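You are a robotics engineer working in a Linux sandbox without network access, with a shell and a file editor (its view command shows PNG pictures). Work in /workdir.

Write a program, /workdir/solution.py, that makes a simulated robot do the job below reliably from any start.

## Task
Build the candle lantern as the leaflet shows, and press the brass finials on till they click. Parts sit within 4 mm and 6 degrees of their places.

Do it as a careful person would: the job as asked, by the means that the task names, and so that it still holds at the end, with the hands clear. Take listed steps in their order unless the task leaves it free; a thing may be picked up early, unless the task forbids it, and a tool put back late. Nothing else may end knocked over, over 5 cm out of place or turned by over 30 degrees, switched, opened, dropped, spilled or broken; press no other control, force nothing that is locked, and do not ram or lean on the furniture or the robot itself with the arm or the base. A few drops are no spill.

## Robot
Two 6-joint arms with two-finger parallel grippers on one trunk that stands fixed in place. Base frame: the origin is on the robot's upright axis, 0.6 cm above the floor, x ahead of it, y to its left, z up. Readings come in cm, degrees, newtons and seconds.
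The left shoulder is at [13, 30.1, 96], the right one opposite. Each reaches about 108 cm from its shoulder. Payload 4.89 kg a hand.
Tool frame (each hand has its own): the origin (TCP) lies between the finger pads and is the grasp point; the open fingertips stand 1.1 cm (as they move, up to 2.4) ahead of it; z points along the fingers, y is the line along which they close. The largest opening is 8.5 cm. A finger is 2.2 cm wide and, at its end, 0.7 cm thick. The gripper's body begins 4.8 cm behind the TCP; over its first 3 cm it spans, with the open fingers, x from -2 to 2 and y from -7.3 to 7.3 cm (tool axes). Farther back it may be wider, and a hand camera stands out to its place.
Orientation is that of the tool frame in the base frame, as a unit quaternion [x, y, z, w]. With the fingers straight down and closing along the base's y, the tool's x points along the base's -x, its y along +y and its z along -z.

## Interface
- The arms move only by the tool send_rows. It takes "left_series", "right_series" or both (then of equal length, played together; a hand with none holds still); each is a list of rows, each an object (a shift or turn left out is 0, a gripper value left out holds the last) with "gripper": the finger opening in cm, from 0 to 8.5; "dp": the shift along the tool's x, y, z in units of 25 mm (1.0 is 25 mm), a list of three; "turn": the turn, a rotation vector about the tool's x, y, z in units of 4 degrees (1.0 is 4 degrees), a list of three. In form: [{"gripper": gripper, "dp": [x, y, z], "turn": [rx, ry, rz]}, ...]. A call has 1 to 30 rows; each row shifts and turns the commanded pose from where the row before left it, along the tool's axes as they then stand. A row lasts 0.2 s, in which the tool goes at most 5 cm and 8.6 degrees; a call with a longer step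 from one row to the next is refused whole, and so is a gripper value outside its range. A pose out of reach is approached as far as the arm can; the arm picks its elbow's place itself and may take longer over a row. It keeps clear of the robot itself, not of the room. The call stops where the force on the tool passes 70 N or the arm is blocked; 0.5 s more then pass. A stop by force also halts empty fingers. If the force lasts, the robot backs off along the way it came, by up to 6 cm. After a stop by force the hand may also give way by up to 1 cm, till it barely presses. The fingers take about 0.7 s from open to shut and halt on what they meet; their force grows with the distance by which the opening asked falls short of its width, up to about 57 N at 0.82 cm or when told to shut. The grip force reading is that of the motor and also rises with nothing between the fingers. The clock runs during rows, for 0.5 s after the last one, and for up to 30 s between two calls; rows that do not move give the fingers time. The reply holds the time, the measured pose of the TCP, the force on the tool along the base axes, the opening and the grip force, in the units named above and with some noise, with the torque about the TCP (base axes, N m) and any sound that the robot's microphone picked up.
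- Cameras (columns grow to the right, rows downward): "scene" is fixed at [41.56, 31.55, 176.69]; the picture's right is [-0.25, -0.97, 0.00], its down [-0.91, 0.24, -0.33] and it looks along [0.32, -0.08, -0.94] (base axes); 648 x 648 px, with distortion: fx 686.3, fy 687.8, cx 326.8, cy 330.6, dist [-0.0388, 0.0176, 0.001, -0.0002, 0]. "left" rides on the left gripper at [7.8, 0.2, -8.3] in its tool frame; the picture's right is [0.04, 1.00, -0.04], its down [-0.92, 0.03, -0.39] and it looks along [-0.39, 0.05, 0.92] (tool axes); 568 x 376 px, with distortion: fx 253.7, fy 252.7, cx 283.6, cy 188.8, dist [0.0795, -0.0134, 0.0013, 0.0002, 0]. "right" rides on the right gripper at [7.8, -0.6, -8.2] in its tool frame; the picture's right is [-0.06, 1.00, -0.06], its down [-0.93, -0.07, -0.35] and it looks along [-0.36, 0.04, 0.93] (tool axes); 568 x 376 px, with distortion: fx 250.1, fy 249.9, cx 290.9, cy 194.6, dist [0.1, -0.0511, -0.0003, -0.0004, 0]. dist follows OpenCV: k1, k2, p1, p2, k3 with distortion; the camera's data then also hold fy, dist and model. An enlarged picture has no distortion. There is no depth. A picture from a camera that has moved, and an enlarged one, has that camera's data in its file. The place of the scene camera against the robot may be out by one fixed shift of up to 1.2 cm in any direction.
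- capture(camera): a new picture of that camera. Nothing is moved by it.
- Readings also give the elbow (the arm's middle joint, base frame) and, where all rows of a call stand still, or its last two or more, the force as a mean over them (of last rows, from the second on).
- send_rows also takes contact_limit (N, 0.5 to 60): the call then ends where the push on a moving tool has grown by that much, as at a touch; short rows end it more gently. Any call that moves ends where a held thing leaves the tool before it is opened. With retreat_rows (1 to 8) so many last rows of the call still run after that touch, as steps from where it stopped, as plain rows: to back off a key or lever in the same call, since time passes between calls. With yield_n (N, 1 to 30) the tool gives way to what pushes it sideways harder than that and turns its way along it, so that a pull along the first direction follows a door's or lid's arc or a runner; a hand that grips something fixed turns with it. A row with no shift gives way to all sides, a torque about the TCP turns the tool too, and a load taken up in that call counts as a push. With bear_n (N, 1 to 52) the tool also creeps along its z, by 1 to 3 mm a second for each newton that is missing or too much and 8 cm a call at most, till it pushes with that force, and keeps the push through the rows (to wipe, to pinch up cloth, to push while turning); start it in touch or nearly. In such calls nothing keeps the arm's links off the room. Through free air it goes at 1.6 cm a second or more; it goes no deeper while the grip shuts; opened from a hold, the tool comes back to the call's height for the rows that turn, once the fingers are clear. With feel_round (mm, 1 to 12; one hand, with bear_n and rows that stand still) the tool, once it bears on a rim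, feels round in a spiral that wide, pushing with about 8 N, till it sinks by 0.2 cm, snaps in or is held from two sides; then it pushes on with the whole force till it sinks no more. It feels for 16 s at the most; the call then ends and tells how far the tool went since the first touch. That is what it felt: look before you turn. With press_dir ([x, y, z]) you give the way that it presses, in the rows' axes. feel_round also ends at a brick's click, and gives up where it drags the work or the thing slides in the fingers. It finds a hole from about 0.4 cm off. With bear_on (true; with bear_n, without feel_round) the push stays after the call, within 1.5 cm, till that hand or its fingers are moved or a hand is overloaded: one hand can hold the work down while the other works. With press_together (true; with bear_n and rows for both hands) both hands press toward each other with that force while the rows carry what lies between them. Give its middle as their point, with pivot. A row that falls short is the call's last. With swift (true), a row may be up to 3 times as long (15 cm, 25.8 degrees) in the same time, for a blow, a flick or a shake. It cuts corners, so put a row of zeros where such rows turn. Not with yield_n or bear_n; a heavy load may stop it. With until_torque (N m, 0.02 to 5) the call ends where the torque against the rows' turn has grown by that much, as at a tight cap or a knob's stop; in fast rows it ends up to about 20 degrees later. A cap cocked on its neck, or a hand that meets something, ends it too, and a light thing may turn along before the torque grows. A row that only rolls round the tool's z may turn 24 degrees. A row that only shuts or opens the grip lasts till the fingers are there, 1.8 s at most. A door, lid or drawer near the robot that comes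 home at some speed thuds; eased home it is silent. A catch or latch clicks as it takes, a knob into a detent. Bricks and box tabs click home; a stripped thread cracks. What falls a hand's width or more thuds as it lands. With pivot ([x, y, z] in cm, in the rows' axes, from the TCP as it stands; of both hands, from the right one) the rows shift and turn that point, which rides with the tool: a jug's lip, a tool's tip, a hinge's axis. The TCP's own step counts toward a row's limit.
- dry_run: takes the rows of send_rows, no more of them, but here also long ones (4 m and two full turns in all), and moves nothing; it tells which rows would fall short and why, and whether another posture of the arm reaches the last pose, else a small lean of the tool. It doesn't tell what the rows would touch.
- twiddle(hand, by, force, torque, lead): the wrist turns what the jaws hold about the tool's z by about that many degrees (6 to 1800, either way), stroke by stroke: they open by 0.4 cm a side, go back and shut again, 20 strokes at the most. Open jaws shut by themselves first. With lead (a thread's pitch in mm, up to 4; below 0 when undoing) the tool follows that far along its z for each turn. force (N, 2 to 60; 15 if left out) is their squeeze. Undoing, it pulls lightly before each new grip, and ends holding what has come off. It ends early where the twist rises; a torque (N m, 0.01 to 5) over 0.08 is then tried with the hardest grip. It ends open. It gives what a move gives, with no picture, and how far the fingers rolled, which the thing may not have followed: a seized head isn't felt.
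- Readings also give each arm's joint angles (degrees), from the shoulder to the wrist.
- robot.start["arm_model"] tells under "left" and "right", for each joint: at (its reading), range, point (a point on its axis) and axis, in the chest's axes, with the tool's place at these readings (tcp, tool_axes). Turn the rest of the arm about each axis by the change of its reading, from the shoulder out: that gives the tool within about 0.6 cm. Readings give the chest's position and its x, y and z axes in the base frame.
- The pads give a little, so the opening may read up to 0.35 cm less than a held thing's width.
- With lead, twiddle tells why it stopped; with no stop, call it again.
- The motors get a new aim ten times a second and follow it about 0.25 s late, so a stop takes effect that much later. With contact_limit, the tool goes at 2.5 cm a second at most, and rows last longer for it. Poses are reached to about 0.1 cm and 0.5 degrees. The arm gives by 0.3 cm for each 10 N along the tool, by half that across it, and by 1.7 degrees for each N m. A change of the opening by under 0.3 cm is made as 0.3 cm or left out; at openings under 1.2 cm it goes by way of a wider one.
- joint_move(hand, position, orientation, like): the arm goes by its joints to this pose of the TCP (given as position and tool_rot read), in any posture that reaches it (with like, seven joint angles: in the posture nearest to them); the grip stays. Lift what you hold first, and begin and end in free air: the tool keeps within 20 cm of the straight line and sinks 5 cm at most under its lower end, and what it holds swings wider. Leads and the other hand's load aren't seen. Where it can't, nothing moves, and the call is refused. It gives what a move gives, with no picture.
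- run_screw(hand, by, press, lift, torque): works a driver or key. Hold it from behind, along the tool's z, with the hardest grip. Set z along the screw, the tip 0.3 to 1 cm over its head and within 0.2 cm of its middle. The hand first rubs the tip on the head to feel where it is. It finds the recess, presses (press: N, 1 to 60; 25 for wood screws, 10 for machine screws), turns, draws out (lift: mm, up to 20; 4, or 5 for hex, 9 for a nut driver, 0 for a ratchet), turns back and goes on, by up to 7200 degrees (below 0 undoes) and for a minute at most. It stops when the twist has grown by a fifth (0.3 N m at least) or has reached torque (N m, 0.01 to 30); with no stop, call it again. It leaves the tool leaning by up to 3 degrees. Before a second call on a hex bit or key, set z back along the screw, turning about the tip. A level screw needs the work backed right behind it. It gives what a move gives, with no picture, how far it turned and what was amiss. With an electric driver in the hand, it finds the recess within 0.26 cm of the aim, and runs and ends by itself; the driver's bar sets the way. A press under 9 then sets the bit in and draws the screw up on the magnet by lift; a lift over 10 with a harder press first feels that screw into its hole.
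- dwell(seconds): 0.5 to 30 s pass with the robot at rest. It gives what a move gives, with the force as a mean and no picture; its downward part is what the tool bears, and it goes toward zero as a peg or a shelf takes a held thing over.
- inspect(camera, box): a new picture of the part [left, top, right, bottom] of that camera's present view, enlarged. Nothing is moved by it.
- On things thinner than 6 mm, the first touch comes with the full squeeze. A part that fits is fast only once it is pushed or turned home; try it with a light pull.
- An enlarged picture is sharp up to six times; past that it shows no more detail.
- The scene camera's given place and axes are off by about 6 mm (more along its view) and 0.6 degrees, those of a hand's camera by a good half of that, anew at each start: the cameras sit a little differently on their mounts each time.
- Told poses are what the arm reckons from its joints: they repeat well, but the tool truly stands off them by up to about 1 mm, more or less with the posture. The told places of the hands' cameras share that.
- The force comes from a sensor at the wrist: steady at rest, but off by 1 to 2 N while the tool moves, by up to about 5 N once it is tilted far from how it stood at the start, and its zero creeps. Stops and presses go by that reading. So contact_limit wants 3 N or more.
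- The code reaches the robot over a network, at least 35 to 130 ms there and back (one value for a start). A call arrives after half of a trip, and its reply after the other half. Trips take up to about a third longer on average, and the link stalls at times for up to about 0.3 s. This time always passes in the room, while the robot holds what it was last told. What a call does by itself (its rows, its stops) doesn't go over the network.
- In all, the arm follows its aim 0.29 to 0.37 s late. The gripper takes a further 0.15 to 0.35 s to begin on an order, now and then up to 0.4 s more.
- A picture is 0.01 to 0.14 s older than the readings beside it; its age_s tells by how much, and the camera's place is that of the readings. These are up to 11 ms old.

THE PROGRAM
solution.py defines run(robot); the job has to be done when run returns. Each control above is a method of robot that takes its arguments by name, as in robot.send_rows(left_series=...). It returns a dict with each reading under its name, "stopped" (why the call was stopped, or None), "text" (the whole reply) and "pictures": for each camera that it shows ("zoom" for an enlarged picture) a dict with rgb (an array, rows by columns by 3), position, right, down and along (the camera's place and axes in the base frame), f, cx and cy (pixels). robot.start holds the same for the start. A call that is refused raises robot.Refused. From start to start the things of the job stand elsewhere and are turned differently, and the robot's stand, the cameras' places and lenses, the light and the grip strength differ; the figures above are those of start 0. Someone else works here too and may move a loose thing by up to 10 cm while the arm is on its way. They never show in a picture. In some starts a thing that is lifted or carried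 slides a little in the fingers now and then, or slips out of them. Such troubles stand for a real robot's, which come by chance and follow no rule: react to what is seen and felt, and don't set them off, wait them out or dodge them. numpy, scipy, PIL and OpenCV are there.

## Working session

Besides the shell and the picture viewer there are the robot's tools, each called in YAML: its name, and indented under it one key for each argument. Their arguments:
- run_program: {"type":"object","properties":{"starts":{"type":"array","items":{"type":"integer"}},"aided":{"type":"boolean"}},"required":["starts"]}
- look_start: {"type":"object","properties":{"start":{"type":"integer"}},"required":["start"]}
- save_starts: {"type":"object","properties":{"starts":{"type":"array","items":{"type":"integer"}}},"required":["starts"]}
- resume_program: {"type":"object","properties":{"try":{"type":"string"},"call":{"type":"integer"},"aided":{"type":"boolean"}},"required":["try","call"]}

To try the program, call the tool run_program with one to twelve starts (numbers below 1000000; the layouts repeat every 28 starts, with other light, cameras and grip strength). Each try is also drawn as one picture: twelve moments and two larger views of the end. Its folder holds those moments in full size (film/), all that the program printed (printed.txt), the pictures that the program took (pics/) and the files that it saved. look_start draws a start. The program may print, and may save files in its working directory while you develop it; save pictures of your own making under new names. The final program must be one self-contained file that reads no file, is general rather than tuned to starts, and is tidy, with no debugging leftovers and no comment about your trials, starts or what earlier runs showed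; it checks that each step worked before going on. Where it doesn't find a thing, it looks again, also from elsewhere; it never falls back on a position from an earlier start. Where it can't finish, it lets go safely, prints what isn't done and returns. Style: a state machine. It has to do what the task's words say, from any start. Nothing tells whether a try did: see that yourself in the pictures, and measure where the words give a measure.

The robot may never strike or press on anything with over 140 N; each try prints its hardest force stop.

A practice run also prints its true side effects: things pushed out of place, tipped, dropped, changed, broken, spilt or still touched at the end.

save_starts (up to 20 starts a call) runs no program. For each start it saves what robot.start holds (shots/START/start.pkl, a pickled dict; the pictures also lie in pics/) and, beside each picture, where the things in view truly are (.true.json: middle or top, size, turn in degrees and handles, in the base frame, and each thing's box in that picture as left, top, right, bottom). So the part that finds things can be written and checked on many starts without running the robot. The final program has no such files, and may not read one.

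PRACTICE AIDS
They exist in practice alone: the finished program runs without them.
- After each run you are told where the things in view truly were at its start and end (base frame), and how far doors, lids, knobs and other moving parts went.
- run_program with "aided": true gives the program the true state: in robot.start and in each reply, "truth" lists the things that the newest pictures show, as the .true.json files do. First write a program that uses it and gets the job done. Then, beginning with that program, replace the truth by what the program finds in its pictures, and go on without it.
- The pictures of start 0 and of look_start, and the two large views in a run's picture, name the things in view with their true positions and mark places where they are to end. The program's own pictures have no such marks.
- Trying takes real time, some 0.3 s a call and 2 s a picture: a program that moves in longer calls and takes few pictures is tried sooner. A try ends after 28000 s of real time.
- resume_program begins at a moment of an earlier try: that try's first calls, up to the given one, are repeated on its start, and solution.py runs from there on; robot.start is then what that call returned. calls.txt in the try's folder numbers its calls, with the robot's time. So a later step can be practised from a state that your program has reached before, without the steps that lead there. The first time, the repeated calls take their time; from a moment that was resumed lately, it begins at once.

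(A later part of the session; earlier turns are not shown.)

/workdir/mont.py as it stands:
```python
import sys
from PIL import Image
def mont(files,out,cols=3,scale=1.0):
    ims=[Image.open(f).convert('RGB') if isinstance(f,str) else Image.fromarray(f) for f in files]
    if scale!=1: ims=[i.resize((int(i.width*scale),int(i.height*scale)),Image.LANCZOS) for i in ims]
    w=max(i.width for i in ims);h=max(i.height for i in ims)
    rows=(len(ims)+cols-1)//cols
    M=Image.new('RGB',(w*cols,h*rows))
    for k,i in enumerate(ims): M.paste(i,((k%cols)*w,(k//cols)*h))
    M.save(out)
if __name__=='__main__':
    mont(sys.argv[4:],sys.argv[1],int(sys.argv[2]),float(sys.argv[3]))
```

```bash
cd /workdir && cat src/30_fit.py src/50_setup.py
```

```text
# ---------------------------------------------------------------- fitting shapes to pictures

# Mean and spread of log red/green, log blue/green and log brightness, all taken against the mat's.
PALETTE = dict(mat=((0.0, 0.0, -0.18), (0.022, 0.035, 0.28)), desk=((0.32, -0.22, -0.42), (0.06, 0.1, 0.25)),
               teal=((-0.92, 0.16, -0.72), (0.3, 0.08, 0.4)), red=((0.82, -0.1, -0.95), (0.17, 0.25, 0.4)),
               wood=((0.215, -0.07, -0.6), (0.045, 0.065, 0.3)), grey=((-0.05, 0.09, -0.05), (0.025, 0.03, 0.3)),
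               wax=((-0.04, -0.03, 0.22), (0.04, 0.05, 0.17)), brass=((0.19, -0.6, -0.35), (0.07, 0.15, 0.3)),
               pine=((0.06, -0.19, -0.25), (0.03, 0.05, 0.3)), black=((-0.06, 0.12, -1.2), (0.05, 0.06, 0.3)),
               other=((0.0, 0.0, -0.7), (0.7, 0.7, 1.5)))
COLOURS = list(PALETTE)


def tints(rgb):
    log = np.log(np.asarray(rgb, np.float32) + 6)
    return np.stack([log[..., 0] - log[..., 1], log[..., 2] - log[..., 1], log.mean(-1)], -1)


class View:
    """An enlarged picture with the pose of its camera (x right, y down, z along the view)."""

    def __init__(self, picture, camera, correction, mat_tint=None):
        self.rgb, self.camera = np.ascontiguousarray(picture["rgb"], np.uint8), camera
        self.f, self.centre = picture["f"], np.array([picture["cx"], picture["cy"]])
        self.told = camera_pose(picture)
        self.T = self.told @ correction
        self.mat_tint = mat_tint
        self.screens = []

    def colours(self):
        """For each colour of the palette, how likely each pixel is to show it."""
        smooth = cv2.GaussianBlur(self.rgb.astype(np.float32), (0, 0), 0.7)
        tint = tints(smooth) - self.mat_tint
        mat = (abs(tint) < (0.015, 0.02, 0.45)).all(-1)
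        if mat.mean() > 0.04:
            tint[..., 2] -= np.percentile(tint[mat, 2], 60)
        grain = (2.0 / (smooth[..., 1] + 6)) ** 2
        odds = np.array([-0.5 * sum((tint[..., k] - mean[k]) ** 2 / (spread[k] ** 2 + grain)
                                    + np.log(spread[k] ** 2 + grain) for k in range(3))
                         for mean, spread in PALETTE.values()], np.float32)
        odds = np.exp(0.7 * (odds - odds.max(0)))
        return dict(zip(COLOURS, odds / odds.sum(0)))

    def slopes(self):
        """Colour gradients along the columns and rows, relative to the local brightness."""
        smooth = cv2.GaussianBlur(self.rgb.astype(np.float32), (0, 0), 0.9)
        level = cv2.GaussianBlur(smooth.mean(2), (0, 0), 5)[..., None] + 25
        return [cv2.Scharr(smooth, cv2.CV_32F, a, 1 - a) / (32 * level) for a in (1, 0)]

    def project(self, points):
        p = (points - self.T[:3, 3]) @ self.T[:3, :3]
        return p[..., :2] / np.maximum(p[..., 2:], 0.1) * self.f + self.centre

    def shows(self, pixels, border=3):
        return ((pixels > border) & (pixels < np.array(self.rgb.shape[1::-1]) - 1 - border)).all(-1)

    def hidden(self, points, things, own=None):
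        """Which points lie behind the robot or one of the things."""
        eye, hidden = self.T[:3, 3], np.zeros(len(points), bool)
        rays = unit(points - eye)
        for thing in list(things) + self.screens:
            to = thing.middle - eye
            rows = ~hidden & (to @ to - (rays @ to) ** 2 < (thing.solid.radius + 0.5) ** 2)
            if rows.any():
                back = inv(thing.T)
                hidden[rows] = thing.solid.hides(apply(back, points[rows]), apply(back, eye),
                                                 -0.012 if thing is own else thing.fuzz - 0.012)
        return hidden

    def draw(self, thing):
        """Yields, for each piece of a thing, its window in the picture, its depth there and its colour."""
        back, size = inv(thing.T) @ self.T, self.rgb.shape[1::-1]
        for k, corners in enumerate(thing.solid.corners):
            pixels = self.project(apply(thing.T, corners))
            (left, top), (right, bottom) = np.clip([pixels.min(0), pixels.max(0) + 2], 0, size).astype(int)
            if left < right and top < bottom:
                v, u = np.mgrid[top:bottom, left:right]
                rays = np.dstack([u - self.centre[0], v - self.centre[1], np.full(u.shape, self.f)]) / self.f
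                enter, leave = thing.solid.crossing(k, back[:3, 3], rays @ back[:3, :3].T)
                yield np.s_[top:bottom, left:right], np.where(enter < leave, enter, np.inf), thing.solid.colours[k]

    def screened(self):
        """The pixels that may show the robot."""
        mask = np.zeros(self.rgb.shape[:2], np.uint8)
        for thing in self.screens:
            for corners in thing.solid.corners:
                pixels = self.project(apply(thing.T, corners)).clip(-1e4, 1e4)
                if ((apply(thing.T, corners) - self.T[:3, 3]) @ self.T[:3, 2]).max() > 1:
                    cv2.fillConvexPoly(mask, cv2.convexHull(pixels.astype(np.int32)), 1)
        return cv2.dilate(mask, np.ones((11, 11))) > 0


def camera_pose(picture):
    u, _, vt = np.linalg.svd(np.column_stack([picture["right"], picture["down"], picture["along"]]))
    return pose(picture["position"], u @ vt)


def sample(image, pixels, outside=0.0, how=cv2.INTER_LINEAR):
    pixels = pixels.astype(np.float32)
    return cv2.remap(image, pixels[..., 0], pixels[..., 1], how, borderValue=(outside,) * 4)


class Play:
    """The freedom of things or views that move as one: shifts and turns of so much in a given frame."""

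    def __init__(self, members, shift, turn, frame=None):
        self.members = members
        self.sigma = np.r_[np.broadcast_to(shift, 3), np.radians(np.broadcast_to(turn, 3))]
        self.pivots = [np.eye(4) if frame is None else inv(m.T) @ frame for m in members]
        self.used = np.zeros(6)

    def slope(self, trace):
        """How each edge sample of a trace moves for one sigma of each freedom."""
        total = np.zeros((len(trace.points), 6))
        for member, pivot in zip(self.members, self.pivots):
            if member is trace.thing or member is trace.view:
                F = member.T @ pivot
                pull = trace.pull @ F[:3, :3] * (1 if member is trace.thing else -1)
                total += np.hstack([pull, np.cross(apply(inv(F), trace.points), pull)])
        return total * self.sigma

    def move(self, step):
        self.used += step
        step = step * self.sigma
        for member, pivot in zip(self.members, self.pivots):
            member.T = member.T @ pivot @ pose(step[:3], from_rotvec(np.degrees(step[3:]))) @ inv(pivot)


class Growth:
    """The freedom of a thing to be larger or smaller."""

    def __init__(self, thing, sigma):
        self.thing, self.sigma, self.used = thing, sigma, np.zeros(1)
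        self.factor = 1.0

    def slope(self, trace):
        arms = trace.points - self.thing.T[:3, 3]
        return (trace.pull * arms).sum(1, keepdims=True) * self.sigma * (trace.thing is self.thing)

    def move(self, step):
        self.factor = 1 + step[0] * self.sigma


class Trace:
    """The visible edges of a thing in one view, and the picture's edges that lie near them."""

    STEPS = 30

    def __init__(self, thing, view, scenery, reach, most=300):
        self.thing, self.view = thing, view
        rows = thing.solid.edges
        rays = unit(apply(inv(thing.T), view.T[:3, 3]) - rows[:, :3])
        one, two = (rays * rows[:, 6:9]).sum(1), (rays * rows[:, 9:12]).sum(1)
        crease = (rows[:, 12] > 0) & (np.minimum(one, two) > 0.12)
        rows = rows[((one * two < 0) | crease) & (abs((rays * rows[:, 3:6]).sum(1)) < 0.985)]
        rows = rows[np.linspace(0, len(rows) - 1, min(len(rows), 2 * most)).astype(int)]
        points, outline = apply(thing.T, rows[:, :3]), len(rows)
        keep = np.flatnonzero(view.shows(view.project(points), 4))
        keep = keep[~view.hidden(points[keep], [thing] + [t for t in scenery if t is not thing], thing)]
        self.share = len(keep) / max(outline, 1)
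        keep = keep[np.linspace(0, len(keep) - 1, min(len(keep), most)).astype(int)]
        self.points = points[keep]
        if len(keep):
            self.search(rows[keep, 3:6] @ thing.T[:3, :3].T, reach)

    def search(self, directions, reach):
        view = self.view
        pixels = view.project(self.points)
        along = unit(view.project(self.points + 0.01 * directions) - pixels)
        across = along[:, ::-1] * (1, -1)
        self.pixel = (self.points - view.T[:3, 3]) @ view.T[:3, 2] / view.f
        self.pull = np.column_stack([across, -(across * (pixels - view.centre)).sum(1) / view.f]) @ view.T[:3, :3].T
        self.reach = max(reach, 4 * float(self.pixel.mean()))
        self.offsets = np.linspace(-self.reach, self.reach, 2 * self.STEPS + 1)
        grid = pixels[:, None] + (self.offsets / self.pixel[:, None])[..., None] * across[:, None]
        gx, gy = (sum(sample(image, grid + k * along[:, None]) for k in (-2, 0, 2)) / 3 for image in view.slopes)
        profile = (np.linalg.norm(gx * across[:, None, :1] + gy * across[:, None, 1:], axis=2)
                   - 0.7 * np.linalg.norm(gx * along[:, None, :1] + gy * along[:, None, 1:], axis=2))
        before, here, after = profile[:, :-2], profile[:, 1:-1], profile[:, 2:]
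        window = 2 * round(3.5 * self.pixel.mean() / self.reach * self.STEPS) + 1
        echo = 0.25 * ndimage.maximum_filter1d(here, window, axis=1)
        peaks = np.where((here >= before) & (here > after) & (here > np.maximum(echo, 0.006)), here, 0)
        nudge = (before - after) / np.minimum(2 * (before - 2 * here + after), -1e-9)
        best = np.argsort(-peaks, axis=1)[:, :5]
        self.found = self.offsets[best + 1] + np.take_along_axis(nudge, best, 1).clip(-1, 1) * self.reach / self.STEPS
        strength = np.take_along_axis(peaks, best, 1)
        self.strength = strength / (strength + 0.04)

    def match(self, moved, width):
        """For each sample, moved by so much, the likeliest edge's offset and how well it fits."""
        width = np.maximum(width, 0.9 * self.pixel)[:, None]
        score = self.strength * np.exp(-0.5 * ((self.found - moved[:, None]) / width) ** 2)
        best = score.argmax(1)[:, None]
        return np.take_along_axis(self.found, best, 1)[:, 0], np.take_along_axis(score, best, 1)[:, 0]

    def score(self, moved, width):
        """The summed fit of the samples for each column of offsets."""
        width = max(width, float(self.pixel.mean()))
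        table = (self.strength[:, None] * np.exp(-0.5 * ((self.found[:, None] - self.offsets[:, None]) / width) ** 2)).max(2)
        table[:, [0, -1]] = 0
        index = np.rint(moved / self.reach * self.STEPS + self.STEPS).clip(0, 2 * self.STEPS).astype(int)
        return np.take_along_axis(table, index, 1).sum(0)


def traces_of(pairs, scenery, reach):
    traces = [Trace(thing, view, scenery, reach) for thing, view in pairs]
    return [t for t in traces if len(t.points) >= 6]


def fit(pairs, plays, scenery, reaches=(0.6, 0.25, 0.15)):
    """Moves things and views within their play till the things' edges lie on those of the pictures.

    pairs are (thing, view). Reaches of 0.4 cm and more begin with a random search.
    """
    random = np.random.default_rng(0)
    for reach in reaches:
        traces = traces_of(pairs, scenery, reach)
        if not traces:
            return
        slopes = [np.hstack([play.slope(t) for play in plays]) for t in traces]
        used = np.concatenate([play.used for play in plays])
        step = np.zeros(len(used))
        if reach >= 0.4:
            effect = sum(J.T @ J for J in slopes) / sum(len(J) for J in slopes)
            spread = np.linalg.cholesky(np.linalg.inv(np.eye(len(used)) + effect / (0.35 * reach) ** 2))
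            elite = step[:, None]
            for size in (1.0, 0.6, 0.35, 0.2, 0.1):
                tries = elite[:, random.integers(elite.shape[1], size=500)]
                tries = np.hstack([elite, tries + size * spread @ random.normal(size=tries.shape)])
                score = sum(t.score(J @ tries, reach * (0.07 + 0.12 * size)) for t, J in zip(traces, slopes))
                elite = tries[:, np.argsort(0.5 * ((tries + used[:, None]) ** 2).sum(0) - score)[:16]]
            step = elite[:, 0]
        for width in np.geomspace(min(reach / 2.5, max(0.1, reach / 8)), 0.035, 6):
            H, g = np.eye(len(used)), -used
            for t, J in zip(traces, slopes):
                offset, weight = t.match(J @ step, width)
                weight = weight / (0.04 ** 2 + t.pixel ** 2)
                H, g = H + J.T @ (J * weight[:, None]), g + J.T @ (weight * offset)
            step = np.linalg.solve(H, g)
        for play, part in zip(plays, np.split(step, np.cumsum([len(p.used) for p in plays])[:-1])):
            play.move(part)


def edge_support(thing, views, scenery):
    """The share of the thing's visible edges that the pictures show, and how many samples are visible."""
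    traces = traces_of([(thing, view) for view in views], scenery, 0.2)
    scores = np.concatenate([t.match(np.zeros(len(t.points)), 0.05)[1] for t in traces] + [[]])
    return float(np.minimum(scores / 0.4, 1).sum() / max(len(scores), 1)), len(scores)


# ---------------------------------------------------------------- finding the base, calibrating the cameras

DESK_HEIGHT = 77.0  # only where the search for the base begins; the cameras measure the true height


def ring_candidates(view, height):
    """Places at this height where a bright ring lies on a darker ground, the likeliest first."""
    step, corner = 0.2, np.array([45.0, -45.0])
    grid = np.mgrid[0:375, 0:700].transpose(1, 2, 0) * step + corner
    pixels = view.project(np.dstack([grid, np.full(grid.shape[:2], height)]))
    green = np.log(sample(cv2.GaussianBlur(view.rgb[..., 1].astype(np.float32), (0, 0), 0.6), pixels) + 10)
    bright = cv2.dilate(green, np.ones((3, 3)))

    def at(image, radius, angle):
        return np.roll(image, np.rint(-radius / step * np.array([math.cos(angle), math.sin(angle)])).astype(int), (0, 1))

    score = sum((at(bright, 2.65, a) - np.maximum(at(bright, 1.7, a), at(bright, 3.6, a))).clip(-0.3, 0.3)
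                for a in np.arange(24) * math.pi / 12)
    score = cv2.GaussianBlur(score, (0, 0), 1)
    peaks = np.argwhere((score == ndimage.maximum_filter(score, 15)) & (score > 1.5))
    peaks = sorted(peaks, key=lambda peak: -score[tuple(peak)])[:3]
    return [np.r_[grid[tuple(peak)], height] for peak in peaks]


def find_base(view, kit, height):
    """The bare base in a view, by its brass ring and its sockets; its upper face is near the given height."""
    grey = view.rgb.mean(2, dtype=np.float32)
    sockets = np.vstack([square(0.4, 0, a * kit.pitch, b * kit.pitch) for a, b in QUADRANTS])
    for ring in ring_candidates(view, height + kit.ring_height):
        poses = [pose(ring - kit.ring_height * EZ, rot(EZ, yaw)) for yaw in range(-45, 45, 2)]
        dark = sample(grey, view.project(np.array([apply(T, sockets) for T in poses])), 255).mean(1)
        base = Thing(kit.solids["base"], poses[dark.argmin()], "base")
        if fit_by_sight(base, view):
            return base
    return None


def fit_by_sight(base, view):
    """Fits the base to one view, with most play along the line of sight."""
    sight = base.T[:3, 3] - view.T[:3, 3]
    frame = pose(base.T[:3, 3], turn_onto(EZ, sight))
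    play = Play([base], (1, 1, 0.06 * np.linalg.norm(sight)), 2.5, frame)
    fit([(base, view)], [play], [], (1.2, 0.5, 0.2))
    support, count = edge_support(base, [view], [])
    return support > 0.7 and count > 100


def sight_pads(cell, arm):
    """Corrects the place of a hand's camera by its picture of the finger pads."""
    marks = Thing(pads(arm.width), arm.at)
    view = cell.look(arm.name, outline([marks]))
    view.screens = []
    fit([(marks, view)], [Play([view], 0.5, 0.1)], [], (1.2, 0.5, 0.2))
    if edge_support(marks, [view], [])[0] < 0.45:
        return []
    cell.corrections[arm.name] = inv(view.told) @ view.T
    return [(marks, view)]


def set_base(cell, base):
    """Takes the base as standing level there, and the mat's frame from it."""
    base.T = pose(base.T[:3, 3], rot(EZ, heading(base.T[:3, 0])))
    cell.built = [base]
    cell.mat = shifted(base.T, -cell.kit.base_height * EZ)
    cell.fixtures = [Thing(Solid([(block((-27, 70), (-120, 120), (-12, 0)), "")], spacing=20), cell.mat, "desk")]


def first_sight(cell):
    """Finds the base roughly; if the scene camera does not show it, the hands draw back and look too."""
    for attempt in range(3):
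        for camera in ("scene",) + HANDS:
            view = cell.look(camera)
            base = find_base(view, cell.kit, DESK_HEIGHT + cell.kit.base_height)
            if base is not None:
                sight = base.T[:3, 3] - view.T[:3, 3]
                base.T = shifted(base.T, sight * (DESK_HEIGHT + cell.kit.base_height - base.T[2, 3]) / sight[2])
                return set_base(cell, base)
        for arm in cell.arms.values():
            side = arm.kin.side
            T = pose((45 + 8 * attempt, 15 + side * (42 - 10 * attempt), 112), tool_down(-25 * side, 25, -25 * side))
            arm.follow(arm.swing(arm.aim, T), rest=1)
    raise Setback("the lantern's base was not found")


def learn_tint(cell, view):
    """Notes the colour in which this camera shows the mat around the base."""
    points = apply(cell.mat, np.array([(x, y, 0) for x in np.arange(-13, 7, 0.5) for y in np.arange(-13, 13, 0.5)]))
    points = points[view.shows(view.project(points)) & ~view.hidden(points, [Thing(cell.base.solid, cell.base.T, fuzz=1)])]
    tint = tints(sample(cv2.blur(view.rgb, (3, 3)), view.project(points)[None])[0])
    alike = abs(tint[:, None, :2] - tint[:, :2]).max(2) < 0.02
    tint = tint[alike[alike.sum(1).argmax()]]
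    cell.mat_tints[view.camera] = np.r_[np.median(tint[:, :2], 0), np.percentile(tint[:, 2], 75)].astype(np.float32)


def calibrate(cell):
    """Measures the base's place, the parts' scale and the true places of all three cameras."""
    arm = min(cell.arms.values(), key=lambda a: np.linalg.norm(cell.mat[:3, 3] - a.kin.origin) - 5 * a.kin.side)
    cell.take_up(arm)
    pairs, views, poses = [], [], []
    for direction in ((-0.3, 0, 1), (-0.4, -0.6, 1), (-0.2, 0.6, 1), (-0.9, 0, 1), (-0.6, 0.3, 1)):
        T = cell.vantage(arm, cell.base.T[:3, 3], 32, cell.mat[:3, :3] @ direction)
        if T is None:
            continue
        cell.travel(arm, shifted(T, max(cell.table + 19 - T[2, 3], 0) * EZ), 8.5)
        pairs += sight_pads(cell, arm)
        view = cell.look(arm.name, outline(cell.built), 2 if views else 5)
        base = find_base(view, cell.kit, cell.base.T[2, 3])
        if base is not None:
            views.append(view)
            poses.append(inv(view.T) @ base.T)
            set_base(cell, base)
        if len(views) >= 3 and pairs:
            break
    else:
        raise Setback("the hand camera did not show the base and the fingers")
    every = views + [view for _, view in pairs]
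    for view in every:
        view.T = view.told @ cell.corrections[arm.name]
    rows = np.vstack([np.column_stack([np.eye(3), -v.T[:3, :3] @ T[:3, 3]]) for v, T in zip(views, poses)])
    *place, scale = np.linalg.lstsq(rows, np.concatenate([v.T[:3, 3] for v in views]), rcond=None)[0]
    base = cell.base.at(pose(place, cell.base.T[:3, :3]))
    for reach in (0.5, 0.25, 0.15, 0.15):
        base.solid = Kit(scale).solids["base"]
        growth = Growth(base, 0.02)
        plays = [Play([base], 0.5, (0, 0, 1)), Play(every, 0.3, 0.5), growth]
        fit(pairs + [(base, view) for view in views], plays, [], (reach,))
        scale *= growth.factor
    cell.kit = Kit(scale)
    base.solid = cell.kit.solids["base"]
    if min(edge_support(base, [view], [])[0] for view in views) < 0.7:
        raise Setback("the views of the base do not agree")
    cell.corrections[arm.name] = inv(views[0].told) @ views[0].T
    set_base(cell, base)
    learn_tint(cell, views[0])
    return arm


def calibrate_onlooker(cell, camera):
    """Corrects another camera's place by its picture of the measured base."""
    pairs = sight_pads(cell, cell.arms[camera]) if camera in cell.arms else []
    view = cell.look(camera, outline([cell.base]), 3)
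    every = [view] + [v for _, v in pairs]
    play = Play(every, 0.1, 0.7, pairs[0][0].T) if pairs else Play(every, 1.0, 0.7)
    fit([(cell.base, view)], [play], [], (3.5, 1.2, 0.4))
    fit(pairs + [(cell.base, view)], [play], [], (0.25, 0.15))
    support, count = edge_support(cell.base, [view], [])
    if support < 0.6 or count < 80:
        return False
    cell.corrections[camera] = inv(view.told) @ view.T
    learn_tint(cell, view)
    return True
```

```bash
cd /workdir && cat src/60_survey.py && cat dev.py && cat tmp/det.sh && ls tmp | head -100
```

```text
# ---------------------------------------------------------------- finding the parts

# A way to rest: the turn about y, the range of the tilt about x, the range of the lowest point's height.
Rest = collections.namedtuple("Rest", "turn tilts lifts")
UPRIGHT, LYING = Rest(0, (0, 0), (0, 0)), Rest(0, (90, 90), (0, 0))
SLAT_RESTS = [UPRIGHT, Rest(0, (35, 90), (0, 2.2)), Rest(0, (0, 40), (0, 1)), Rest(90, (0, 0), (0, 0))]
RESTS = dict(base=[UPRIGHT], rack=[UPRIGHT], teal=SLAT_RESTS, red=SLAT_RESTS,
             top=[Rest(0, (0, 0), (0, 1)), Rest(0, (-25, 25), (0, 1)), Rest(0, (-140, 140), (0, 0))],
             candle=[UPRIGHT, LYING, Rest(0, (0, 90), (0, 3.2))],
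             post=[Rest(0, (0, 0), (0.3, 0.5)), LYING, UPRIGHT, Rest(0, (30, 130), (0, 2.5))],
             finial=[Rest(0, (83, 90), (0, 0)), UPRIGHT, Rest(0, (60, 120), (0, 2.5))])
SEARCH_ORDER = (("base",), ("top",), ("candle",), ("post",), ("rack",), SLATS, ("finial",))

# Where to search, in the mat's frame: the ranges of x and y, and the height of the ground.
GROUNDS = (((-23, 10), (-37, 37), 0.0), ((-26, 24), (-54, 54), -MAT_THICKNESS))

# For each colour of the parts: what speaks for or against it, and the widest patch that the parts can make.
LIKES = dict(wood=(dict(wood=1, desk=0.4, mat=-1), 24), wax=(dict(wax=1, pine=0.3, mat=-0.3, desk=-1), 8),
             grey=(dict(grey=1, wax=0.5, mat=-0.3, pine=-0.8, desk=-1), 5.5), pine=(dict(pine=1, mat=-1, desk=-1), 16),
             teal=(dict(teal=1, mat=-1, desk=-1), 11), red=(dict(red=1, mat=-1, desk=-1), 11),
             brass=(dict(brass=1, pine=0.1, desk=-0.2, mat=-1), 5))


def spins(axis, degrees):
    return Rotation.from_rotvec(np.outer(degrees, axis), degrees=True).as_matrix()


def liking(view, colour, ground):
    """From 1 where a pixel shows a part's colour down to -1 where it shows the bare ground."""
    if colour not in LIKES:
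        return np.ones(view.rgb.shape[:2], np.float32)
    weights, widest = LIKES[colour]
    value = sum(weights.get(name, -0.25) * share for name, share in view.colours.items())
    radius = widest / 2 * view.f * max(-view.T[2, 2], 0.3) / max(view.T[2, 3] - ground - 8, 5)
    patches = (cv2.blur(view.colours[colour], (5, 5)) > 0.4).astype(np.uint8)
    cores = cv2.distanceTransform(patches, cv2.DIST_L2, 3) > radius
    wide = cv2.distanceTransform((~cores).astype(np.uint8), cv2.DIST_L2, 3) < 1.3 * radius
    return np.where(wide, np.minimum(value, 0), value)


class Survey:
    """Explains the colours in several views by things, and searches for further things in what is left."""

    def __init__(self, cell, views, known):
        self.cell, self.views = cell, views
        self.liking = functools.cache(lambda view, colour: liking(view, colour, cell.table))
        self.begin(known)

    def begin(self, known):
        self.known = []
        self.depths = [np.where(view.screened, 0, 1e3).astype(np.float32) for view in self.views]
        self.claims = [np.zeros_like(depth) for depth in self.depths]
        for thing in known:
            self.claim(thing)

    def claim(self, thing):
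        self.known.append(thing)
        for view, depths, claims in zip(self.views, self.depths, self.claims):
            for window, depth, colour in view.draw(thing):
                front = depth < depths[window]
                depths[window][front] = depth[front]
                claims[window][front] = self.liking(view, colour)[window][front].clip(0, 1)

    def complete(self, wanted):
        """Finds as many as it can of the wanted kinds, trying their usual rests first."""
        given, found = list(self.known), []
        for choice, ground, kinds in itertools.product(range(len(SLAT_RESTS)), GROUNDS, SEARCH_ORDER):
            shunned = []
            while len(shunned) < 4 and choice < len(RESTS[kinds[0]]):
                missing = collections.Counter(wanted) - collections.Counter(t.kind for t in found)
                guesses = self.guess([k for k in missing.elements() if k in kinds], choice, ground, shunned)
                if not guesses:
                    break
                for thing in guesses:
                    self.settle(thing)
                for thing in guesses:
                    (found if self.confirms(thing) else shunned).append(thing)
                self.begin(given + found)
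        return found

    def guess(self, kinds, choice, ground, shunned):
        """Claims the things of these kinds that the colours suggest."""
        guesses = []
        while kinds:
            kind = max(kinds, key=kinds.count)
            thing = self.search(kind, RESTS[kind][choice], ground, shunned)
            if thing is None or self.colour_support(thing) < 0.2:
                kinds = [k for k in kinds if k != kind]
            else:
                kinds.remove(kind)
                guesses.append(thing)
                self.claim(thing)
        return guesses

    def search(self, kind, rest, ground, shunned):
        """The thing of this kind, resting in this way, that explains most of what is left; or None."""
        solid, random = self.cell.kit.solids[kind], self.cell.random
        colour, rest = solid.colours[0], rest._replace(lifts=np.add(rest.lifts, ground[2]))
        gains = [self.liking(view, colour) - claims for view, claims in zip(self.views, self.claims)]
        for (view, gain), thing in itertools.product(zip(self.views, gains), shunned):
            for window, depth, _ in view.draw(thing):
                gain[window][np.isfinite(depth) & (gain[window] > 0)] *= 0.8
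        skin = random.permutation(solid.skin[solid.skin_colour == colour] - np.r_[solid.centre, 0, 0, 0])
        corners = solid.vertices[ConvexHull(solid.vertices).vertices] - solid.centre
        tallest = max(np.ptp(corners @ (rot(EX, tilt) @ rot(EY, rest.turn))[2]) for tilt in rest.tilts)
        seeds = self.seeds(gains, np.array([*ground[:2], rest.lifts + (0, tallest)]))
        if len(seeds) < 5:
            return None

        def poses(tries):
            R = spins(EZ, tries[:, 2]) @ spins(EX, tries[:, 3]) @ rot(EY, rest.turn)
            return R, np.column_stack([tries[:, :2], self.cell.table + tries[:, 4] - (R[:, 2] @ corners.T).min(1)])

        low, high = np.array([(-1e3, 1e3), (-1e3, 1e3), (-1e3, 1e3), rest.tilts, rest.lifts]).T
        tries = random.uniform(low, high, (2000, 5))
        spots = np.einsum("nij,nj->ni", poses(tries)[0], random.choice(skin, len(tries))[:, :3])
        tries[:, :2] = (random.choice(seeds, len(tries)) - 0.7 * spots)[:, :2]
        strides = np.array([1, 1, 60 / solid.radius, 25, 0.7])
        for size in np.geomspace(0.9, 0.05, 16):
            gain, _ = self.totals(gains, *poses(tries), skin[:round(36 / size ** 0.6)])
            elite = tries[np.argsort(-gain)[:round(6 + 40 * size)]]
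            steps = random.normal(size=(220, 5)) * strides * size * random.choice([0.3, 1], (220, 5))
            better, worse = elite[np.sort(random.integers(len(elite), size=(2, 80)), 0)]
            steps[:80] = 0.2 * steps[:80] + better - worse
            steps[:, 2] += 180 * (random.random(220) < 0.08)
            tries = np.vstack([elite, random.choice(elite, 220) + steps]).clip(low, high)
        (R,), (p,) = poses(tries[:1])
        return Thing(solid, pose(p - R @ solid.centre, R), kind, rest=rest)

    def seeds(self, gains, space):
        """Points within a space over the mat that show unexplained colour from most sides."""
        points = []
        for view, gain, depths in zip(self.views, gains, self.depths):
            pixels = self.cell.random.permutation(np.argwhere((gain > 0.5) & (depths > 0)))[:2500, ::-1]
            rays = np.column_stack([pixels - view.centre, np.full(len(pixels), view.f)]) @ view.T[:3, :3].T
            drop = self.cell.table + self.cell.random.uniform(*space[2], len(rays)) - view.T[2, 3]
            points.append(view.T[:3, 3] + rays * (drop / rays[:, 2])[:, None])
        points = np.vstack(points)
        local = apply(inv(self.cell.mat), points)
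        points = points[((local >= space[:, 0]) & (local <= space[:, 1])).all(1)][:30000]
        if not len(points):
            return points
        votes = sum(sample(gain * (depths > 0), view.project(points)[None])[0]
                    for view, gain, depths in zip(self.views, gains, self.depths))
        return points[votes >= min(np.percentile(votes, 75), 0.6 * votes.max())]

    def totals(self, maps, R, p, skin):
        """For poses R, p of some skin samples: the maps summed over what is seen of them, and that area."""
        total, area = np.zeros(len(p)), np.zeros(len(p))
        R, skin = R.astype(np.float32).transpose(0, 2, 1), skin.astype(np.float32)
        points, normals = skin[:, :3] @ R + p[:, None].astype(np.float32), skin[:, 3:] @ R
        for view, depths, values in zip(self.views, self.depths, maps):
            T = view.T.astype(np.float32)
            rows = view.shows(view.project(p), -150)
            if rows.any():
                rays = points[rows] - T[:3, 3]
                local = rays @ T[:3, :3]
                pixels = local[..., :2] / local[..., 2:].clip(0.1) * view.f + view.centre.astype(np.float32)
                weight = (-np.einsum("nkd,nkd->nk", rays, normals[rows]) / np.linalg.norm(rays[:, :1], axis=2)).clip(0)
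                weight *= local[..., 2] < sample(depths, pixels, how=cv2.INTER_NEAREST) + 0.1
                total[rows] += (weight * sample(values, pixels)).sum(1)
                area[rows] += weight.sum(1)
        return total / len(skin), area / len(skin)

    def colour_support(self, thing):
        """The share of what is seen of an unclaimed thing that has its colour and is not explained otherwise."""
        colour = thing.solid.colours[0]
        skin = thing.solid.skin[thing.solid.skin_colour == colour] - np.r_[thing.solid.centre, 0, 0, 0]
        gains = [self.liking(view, colour) - claims for view, claims in zip(self.views, self.claims)]
        gain, area = self.totals(gains, thing.T[None, :3, :3], thing.middle[None], skin)
        return float(gain[0] / (area[0] + 0.01))

    def lookalikes(self, thing):
        """The poses of a thing that its colour alone does not tell apart."""
        R, solid = thing.T[:3, :3], thing.solid
        if thing.kind == "finial":
            turns = [np.eye(3)] + [rot(EZ, heading(R[:, 2]) + yaw) @ rot(EX, 87) for yaw in range(90, 450, 45)]
        elif thing.kind in SLATS and np.ptp(thing.rest.tilts):
            turns = [R @ rot(EX, tilt) for tilt in (0, 12, -12, 24, -24)]
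        else:
            yaws = dict(top=(0, 90), rack=(0, 90), post=(0, 30, 60) if R[2, 2] > 0.9 else (0, 180))
            turns = [rot(EZ, yaw) @ R for yaw in yaws.get(thing.kind, (0,))]
        for R in turns:
            T = pose(thing.middle - R @ solid.centre, R)
            lift = apply(T, solid.vertices)[:, 2].min() - self.cell.table
            yield shifted(T, (np.clip(lift, *thing.rest.lifts) - lift) * EZ)

    def settle(self, thing):
        """Fits a roughly placed thing by its edges, as far as its way of resting allows."""
        views = [view for view in self.views if view.shows(view.project(thing.middle), -20)]
        others, results = [t for t in self.known if t is not thing], []
        reach = min(0.3 + 0.1 * thing.solid.radius, 1.0)
        for T in self.lookalikes(thing):
            trial = thing.at(T)
            fit([(trial, view) for view in views], [resting_play(trial)], others, (reach, 0.4, 0.2))
            support, count = edge_support(trial, views, others)
            results.append((support * count / (count + 10), trial.T))
        thing.T = max(results, key=lambda result: result[0])[1]

    def confirms(self, thing):
        """Whether a thing has the right edges and colour. Only then it stays claimed."""
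        self.begin([t for t in self.known if t is not thing])
        support, count = edge_support(thing, self.views, self.known)
        thing.dbg = (round(support, 2), count, round(self.colour_support(thing), 2))  #DEV
        if support < 0.62 or count < 25 or self.colour_support(thing) < 0.2:
            REJ.append((thing.kind, thing.dbg))  #DEV
            return False
        self.claim(thing)
        return True

    def adjust(self, things, cameras):
        """Corrects these cameras' places by all the things that were found, and fits those anew."""
        groups = [group for group in ([view for view in self.views if view.camera == c] for c in cameras) if group]
        plays = [resting_play(thing) for thing in things] + [Play(group, 0.15, 0.3) for group in groups]
        fit(list(itertools.product(things + [self.cell.base], self.views)), plays, self.known, (0.35, 0.25))
        for view, *_ in groups:
            self.cell.corrections[view.camera] = inv(view.told) @ view.T
        for thing in things:
            self.settle(thing)
        self.begin(list(self.known))


REJ = []  #DEV
def resting_play(thing):
    tilt = min(0.4 + np.ptp(thing.rest.tilts) / 4, 6)
    rise = min(0.04 + np.ptp(thing.rest.lifts) / 4, 0.4)
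    return Play([thing], (0.5, 0.5, rise), (tilt, tilt, 12), pose(thing.middle))


class Field:
    """Distances to whatever the views show of some evidence, in a grid over the mat.

    A cell counts as filled if it stands on filled cells, shows the evidence, and no view sees through it.
    """

    def __init__(self, survey, evidence, space, step, witnesses):
        self.back, self.corner, self.step = inv(survey.cell.mat), np.array(space)[:, 0], step
        grid = np.stack(np.meshgrid(*(np.arange(a, b, step) for a, b in space), indexing="ij"), -1)
        points = apply(survey.cell.mat, grid).reshape(len(grid), -1, 3)
        shown, clear = np.zeros((2,) + points.shape[:2], int)
        for view, depths, mask in zip(survey.views, survey.depths, evidence):
            pixels, depth = view.project(points), (points - view.T[:3, 3]) @ view.T[:3, 2]
            seen = (depth > 3) & (depth < sample(cv2.erode(depths, np.ones((5, 5))), pixels, how=cv2.INTER_NEAREST))
            shown += seen & (sample(mask, pixels) > 0)
            clear += seen & (sample(cv2.dilate(mask, np.ones((3, 3))), pixels) == 0)
        filled = ((shown >= witnesses) & (3 * clear <= shown)).reshape(grid.shape[:3])
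        unseen = (shown + clear == 0).reshape(filled.shape)
        self.filled = filled & np.logical_and.accumulate(filled | unseen, axis=2)
        self.filled = np.logical_or.accumulate(self.filled[..., ::-1], axis=2)[..., ::-1]
        spare = np.pad(self.filled, ((0, 0), (0, 0), (0, round(2 / step))))
        self.distances = ndimage.distance_transform_edt(~spare, step) - step / 2 if spare.any() else spare + 9.0

    def distance(self, points):
        cells = (apply(self.back, points) - self.corner) / self.step
        cells[:, 2] = cells[:, 2].clip(0)
        return ndimage.map_coordinates(self.distances, cells.T, order=1, cval=9.0)


def map_surroundings(survey):
    """Fields for the small pine holders on the mat and for other things that stand near it."""
    holders, clutter = [], []
    for view, depths, claims in zip(survey.views, survey.depths, survey.claims):
        shown, bare = view.colours, cv2.erode(depths, np.ones((5, 5))) > 999
        size = view.f * max(-view.T[2, 2], 0.3) / (view.T[2, 3] - survey.cell.table)
        for masks, mask, least in ((holders, bare & (shown["pine"] + shown["brass"] > 0.5), 0.25),
                                   (clutter, shown["mat"] + shown["desk"] + shown["wood"] + shown["pine"] < 0.4, 1.6)):
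            disc = cv2.getStructuringElement(cv2.MORPH_ELLIPSE, (round(least * size) | 1,) * 2)
            mask = cv2.morphologyEx((mask & (claims < 0.3)).astype(np.uint8), cv2.MORPH_OPEN, disc)
            masks.append(cv2.morphologyEx(mask, cv2.MORPH_CLOSE, disc))
    return [Field(survey, holders, ((-23, 10), (-37, 37), (0.3, 1.4)), 0.2, 1),
            Field(survey, clutter, ((-22, 30), (-66, 66), (0.6, 30)), 0.8, 1)]


def measure_mat(survey):
    """Half of the desk's ground: the mat, as a slab as far as the views show its colour."""
    grid = np.stack(np.meshgrid(np.arange(-30, 16, 0.5), np.arange(-50, 50, 0.5), [0], indexing="ij"), -1)[:, :, 0]
    points = apply(survey.cell.mat, grid)
    votes = sum(sample((2 * view.colours["mat"] - 1) * (depths > 999), view.project(points))
                for view, depths in zip(survey.views, survey.depths))
    patches, _ = ndimage.label(ndimage.binary_opening(votes > 0.2, np.ones((3, 3))))
    cells = grid[patches == np.bincount(patches[patches > 0]).argmax()]
    return cells.min(0)[:2], cells.max(0)[:2]


# ---------------------------------------------------------------- the leaflet

LEAFLET_SIZE, LEAFLET_LEAN = (42.0, 29.7), 31.6
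TIER_PANELS = (((10.5, 19.5), (18.0, 25.0)), ((-19.5, -10.5), (9.0, 16.0)))  # steps 4 and 5, across and up the sheet


def find_leaflet(cell, views):
    """The sheet that leans behind the mat; x runs along its lower edge, y up its face. None if it is not seen."""
    width, height = LEAFLET_SIZE
    sheet = Solid([(block((-width / 2, width / 2), (0, height), (-0.2, 0)), "")], spacing=0.8)
    R, results = rot(EZ, -90) @ rot(EX, 90 - LEAFLET_LEAN), []
    for x, y in itertools.product((12, 16), (-4, 0, 4)):
        leaflet = Thing(sheet, cell.mat @ pose((x, y, 0.1), R), "leaflet")
        play = Play([leaflet], (2, 2, 0.15), (0, 0.7, 1), pose(leaflet.T[:3, 3], cell.mat[:3, :3]))
        fit([(leaflet, view) for view in views], [play], cell.built, (4, 1.5, 0.6, 0.3))
        support, count = edge_support(leaflet, views, cell.built)
        results.append((support * count / (count + 40), leaflet))
    support, leaflet = max(results, key=lambda result: result[0])
    return leaflet if support > 0.45 else None


def read_tiers(leaflet, views):
    """The colours of the lower and the upper tier, from the slats that steps 4 and 5 add. None if unclear."""
    leads = []
    for across, up in TIER_PANELS:
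        grid = np.stack(np.meshgrid(np.arange(*across, 0.1), np.arange(*up, 0.1), [0]), -1)[:, :, 0]
        total = 0.0
        for view in views:
            redness = tints(view.rgb)[..., 0] - view.mat_tint[0]
            marks = ((redness < -0.45) * 1.0 - (redness > 0.45)) * ~view.screened
            total += sample(marks.astype(np.float32), view.project(apply(leaflet.T, grid))).mean()
        leads.append(total)
    print("tiers", np.round(leads, 3))  #DEV
    if leads[0] * leads[1] >= 0 or abs(leads[0] - leads[1]) < 0.04:
        return None
    return ("teal", "red") if leads[0] > 0 else ("red", "teal")
import glob,pickle,sys,time,json,os
for _f in sorted(glob.glob('/workdir/src/*.py')): exec(compile(open(_f).read(),_f,'exec'))
from PIL import Image
from rect import hcat,vcat,loadpic
from mont import mont
np.set_printoptions(precision=3,suppress=True,linewidth=170)
def draw(view,things,scenery=(),k=1.5,text=''):
    im=cv2.resize(view.rgb,None,fx=k,fy=k,interpolation=cv2.INTER_CUBIC)
    for t in traces_of([(x,view) for x in things],list(scenery),0.2):
        s=t.match(np.zeros(len(t.points)),0.05)[1]
        for p,q in zip((view.project(t.points)+.5)*k-.5,s): cv2.circle(im,tuple(np.rint(p*16).astype(int)),14,(0,255,0) if q>.25 else (255,0,255),-1,cv2.LINE_AA,4)
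    cv2.putText(im,text,(5,20),0,0.6,(255,255,0),2)
    return im
def show(T): return np.r_[T[:3,3],rotvec(T[:3,:3])].round(2)
from scipy.spatial import cKDTree
class Dims:
    "dev: free part sizes"
    def __init__(s,things,kind,names,scale):
        s.things,s.kind,s.names,s.scale=things,kind,names,scale;s.used=np.zeros(len(names));s.build()
    def solid(s):
        k=Kit.__new__(Kit);k.scale=s.scale
        for n,v in Kit.SIZES.items(): setattr(k,n,v*s.scale)
        return k.slat(s.kind) if s.kind in('teal','red') else getattr(k,s.kind)()
    def build(s):
        so=s.solid()
        for t in s.things:t.solid=so
        s.alt=[]
        for n in s.names:
            Kit.SIZES[n]+=1e-5;s.alt.append(cKDTree(s.solid().edges[:,:3]));Kit.SIZES[n]-=1e-5
    def slope(s,tr):
        J=np.zeros((len(tr.points),len(s.names)))
        if any(tr.thing is t for t in s.things):
            x=apply(inv(tr.thing.T),tr.points);pl=tr.pull@tr.thing.T[:3,:3]
            for k,a in enumerate(s.alt):
                d,i=a.query(x);J[:,k]=np.where(d<1e-3,((a.data[i]-x)*pl).sum(1)/1e-5*0.2,0)
        return J
    def move(s,step):
        s.used+=step
        for n,d in zip(s.names,step):Kit.SIZES[n]+=d*0.2
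        s.build()
    def __str__(s): return ', '.join(f'{n}={Kit.SIZES[n]:.3f}' for n in s.names)
def shotview(s,cam='scene'):
    p=dict(pickle.load(open(f'shots/{s}/start.pkl','rb'))['pictures'][cam])
    K=np.array([[p['f'],0,p['cx']],[0,p['fy'],p['cy']],[0,0,1]]);K2=K.copy();K2[1,1]=p['f']
    p['rgb']=cv2.undistort(p['rgb'],K,np.array(p['dist']),None,K2);return View(p,cam,np.eye(4))
class FakeRobot:
    class Refused(Exception): pass
    def __init__(s,start): s.start=start
SURV=[0,1,2,3,4,5,6,7,8,37,10,11,12,13,14,15,16,17,57]
def survey_log(s):
    "-> cell (calibrated), {tag:[views]}"
    f=sorted(glob.glob(f'/workdir/runs/00[89]_start{s}/log.pkl')+glob.glob(f'/workdir/runs/010_start{s}/log.pkl'))[0]
    L=pickle.load(open(f,'rb'));cell=Cell(FakeRobot(L['start']));cell.kit=Kit(L['scale']);cell.corrections=L['corrections']
    set_base(cell,Thing(cell.kit.solids['base'],L['base'],'base'));V={}
    for tag,cam,png,f,c,told,st in L['views']:
        v=View(dict(rgb=cv2.imdecode(png,1),f=f,cx=c[0],cy=c[1],position=told[:3,3],right=told[:3,0],down=told[:3,1],along=told[:3,2]),cam,cell.corrections[cam])
        for n,a in cell.arms.items():
            a.at,a.joints,a.width=st[n];a.aim=a.at.copy();v.screens+=cell.body(a)[:1 if n==cam else None]
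        V.setdefault(tag,[]).append(v)
    for v in [V['cal'][1],V['onlook'][0],V['onlook'][-1]]: learn_tint(cell,v)
    for vs in V.values():
        for v in vs: v.mat_tint=cell.mat_tints[v.camera]
    return cell,V
LC=np.array([(190,190,170),(120,60,20),(0,160,170),(220,0,0),(80,30,90),(130,170,255),(255,255,255),(255,190,0),(0,255,0),(0,0,0)],np.uint8)
def labels(v):
    im=LC[np.argmax(list(v.colours.values()),0)];im[v.screened]//=2;return im
def truth(s): return json.load(open(f'/workdir/shots/{s}/pics/000_scene.true.json'))['things']
./py tmp/det.py 0 1 2 3 4 5 6 7 8 > tmp/o1.txt & ./py tmp/det.py 37 10 11 12 13 14 15 16 17 57 > tmp/o2.txt; wait; cat tmp/o1.txt tmp/o2.txt | sed "s/'//g" | cut -c1-330
a.png
b.png
cal.py
col.pkl
col.py
det.py
det.sh
found0.pkl
found1.pkl
found10.pkl
found11.pkl
found12.pkl
found13.pkl
found14.pkl
found15.pkl
found16.pkl
found17.pkl
found2.pkl
found3.pkl
found37.pkl
found4.pkl
found5.pkl
found57.pkl
found6.pkl
found7.pkl
found8.pkl
o1.txt
o2.txt
probe.py
probe_head.py
t.py
```

```bash
cd /workdir && cat tmp/det.py tmp/probe.py; ls runs | head -50; ls start0/pics
```

```text
from dev import *
KIND={'grooved post':'post','teal slat':'teal','red slat':'red','pillar candle':'candle','lantern top':'top','brass finial':'finial'}
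WANT=['top','candle','rack']+['post','teal','red','finial']*4
def detect(s):
    cell,V=survey_log(s);cell.random=np.random.default_rng(1)
    L=find_leaflet(cell,V['all'][1:]+V['leaflet']);tiers=read_tiers(L,V['leaflet'])
    views=V['survey']+V['tile'];t0=time.time()
    S=Survey(cell,views,[cell.base,L]);found=S.complete(WANT);S.adjust(found,['scene','right'])
    for f in found: f.dbg=(round(edge_support(f,views,S.known)[0],2),)+f.dbg[1:]
    out=[]
    for t in truth(s):
        c=[f for f in found if f.kind==KIND[t['name']]]
        e=min([np.linalg.norm(f.middle-t['centre']) for f in c]+[99])
        if e>.35: out.append((KIND[t['name']],float(round(e,2)),apply(inv(cell.mat),t['centre']).round().tolist()))
    t1=time.time();F=map_surroundings(S);m=measure_mat(S)
    print(s,tiers[0],'n',len(found),'t',round(t1-t0),round(time.time()-t1),*m,out,[(f.kind,f.dbg) for f in found if (f.dbg[0]<.72 or f.dbg[2]<.3) and f.kind!='rack'],'rej',dict(collections.Counter(r[0] for r in REJ)),flush=True);REJ.clear()
    pickle.dump(([(f.kind,f.T,tuple(f.rest)) for f in found],L.T,tiers,[f.__dict__ for f in F],m),open(f'tmp/found{s}.pkl','wb'))
for s in (list(map(int,sys.argv[1:])) or SURV): detect(s)
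import pickle,time,traceback
def run(robot):
    cell=Cell(robot); log=[]
    look0=cell.look
    def look(camera,points=None,margin=1.0):
        v=look0(camera,points,margin)
        log.append((tag[0],v,{n:(a.at.copy(),a.joints.copy(),a.width) for n,a in cell.arms.items()}))
        return v
    cell.look=look; tag=['first']
    try:
        first_sight(cell)
        tag[0]='cal'
        arm,views=calibrate(cell)
        print('base',cell.base.T[:3,3].round(2),round(heading(cell.base.T[:3,0]),2),'scale',round(cell.kit.scale,4),'table',round(cell.table,2),arm.name)
        tag[0]='survey'
        todo=[(0,27),(-10,14),(-8,-10),(-3,-27)]
        for a in (arm,cell.other(arm)):
            if a is not arm:
                cell.take_up(a)
                tag[0]='onlook'
                print('onlook',[calibrate_onlooker(cell,c) is not None for c in ('scene',a.name)])
                tag[0]='survey'
            for xy in sorted(todo,key=lambda p:p[1]*a.kin.side):
                P=apply(cell.mat,(*xy,0))
                if a is arm and np.linalg.norm(P-a.kin.origin)>np.linalg.norm(P-cell.other(a).kin.origin): continue
                T=cell.vantage(a,P,36)
                if T is None: print('no vantage',xy,a.name);continue
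                cell.travel(a,T);cell.look(a.name);todo.remove(xy)
        cell.park(a)
        tag[0]='tile'
        for y in (-30,0,30): cell.look('scene',cell.patch((-24,14),(y-18,y+18),0),0)
        tag[0]='leaflet'
        cell.look('scene',cell.patch((10,26),(-20,20),20),0)
        tag[0]='all'
        cell.look('scene');cell.look('left');cell.look('right')
    except Exception: traceback.print_exc(file=__import__('sys').stdout)
    print({c:np.r_[T[:3,3],rotvec(T[:3,:3])].round(2).tolist() for c,T in cell.corrections.items()},cell.arms['left'].reply['time_s'],cell.arms['right'].reply['time_s'])
    pickle.dump(dict(views=[(t,v.camera,cv2.imencode('.png',v.rgb)[1],v.f,v.centre,v.told,s) for t,v,s in log],corrections=cell.corrections,scale=cell.kit.scale,base=cell.base.T,start={k:v for k,v in robot.start.items()}),open('log.pkl','wb'))
002_start0
005_start0
006_start0
007_start0
008_start0
009_start1
009_start10
009_start11
009_start12
009_start2
009_start3
009_start37
009_start4
009_start5
009_start6
009_start7
009_start8
010_start13
010_start14
010_start15
010_start16
010_start17
010_start57
000_left.json
000_left.png
000_right.json
000_right.png
000_scene.json
000_scene.png
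```

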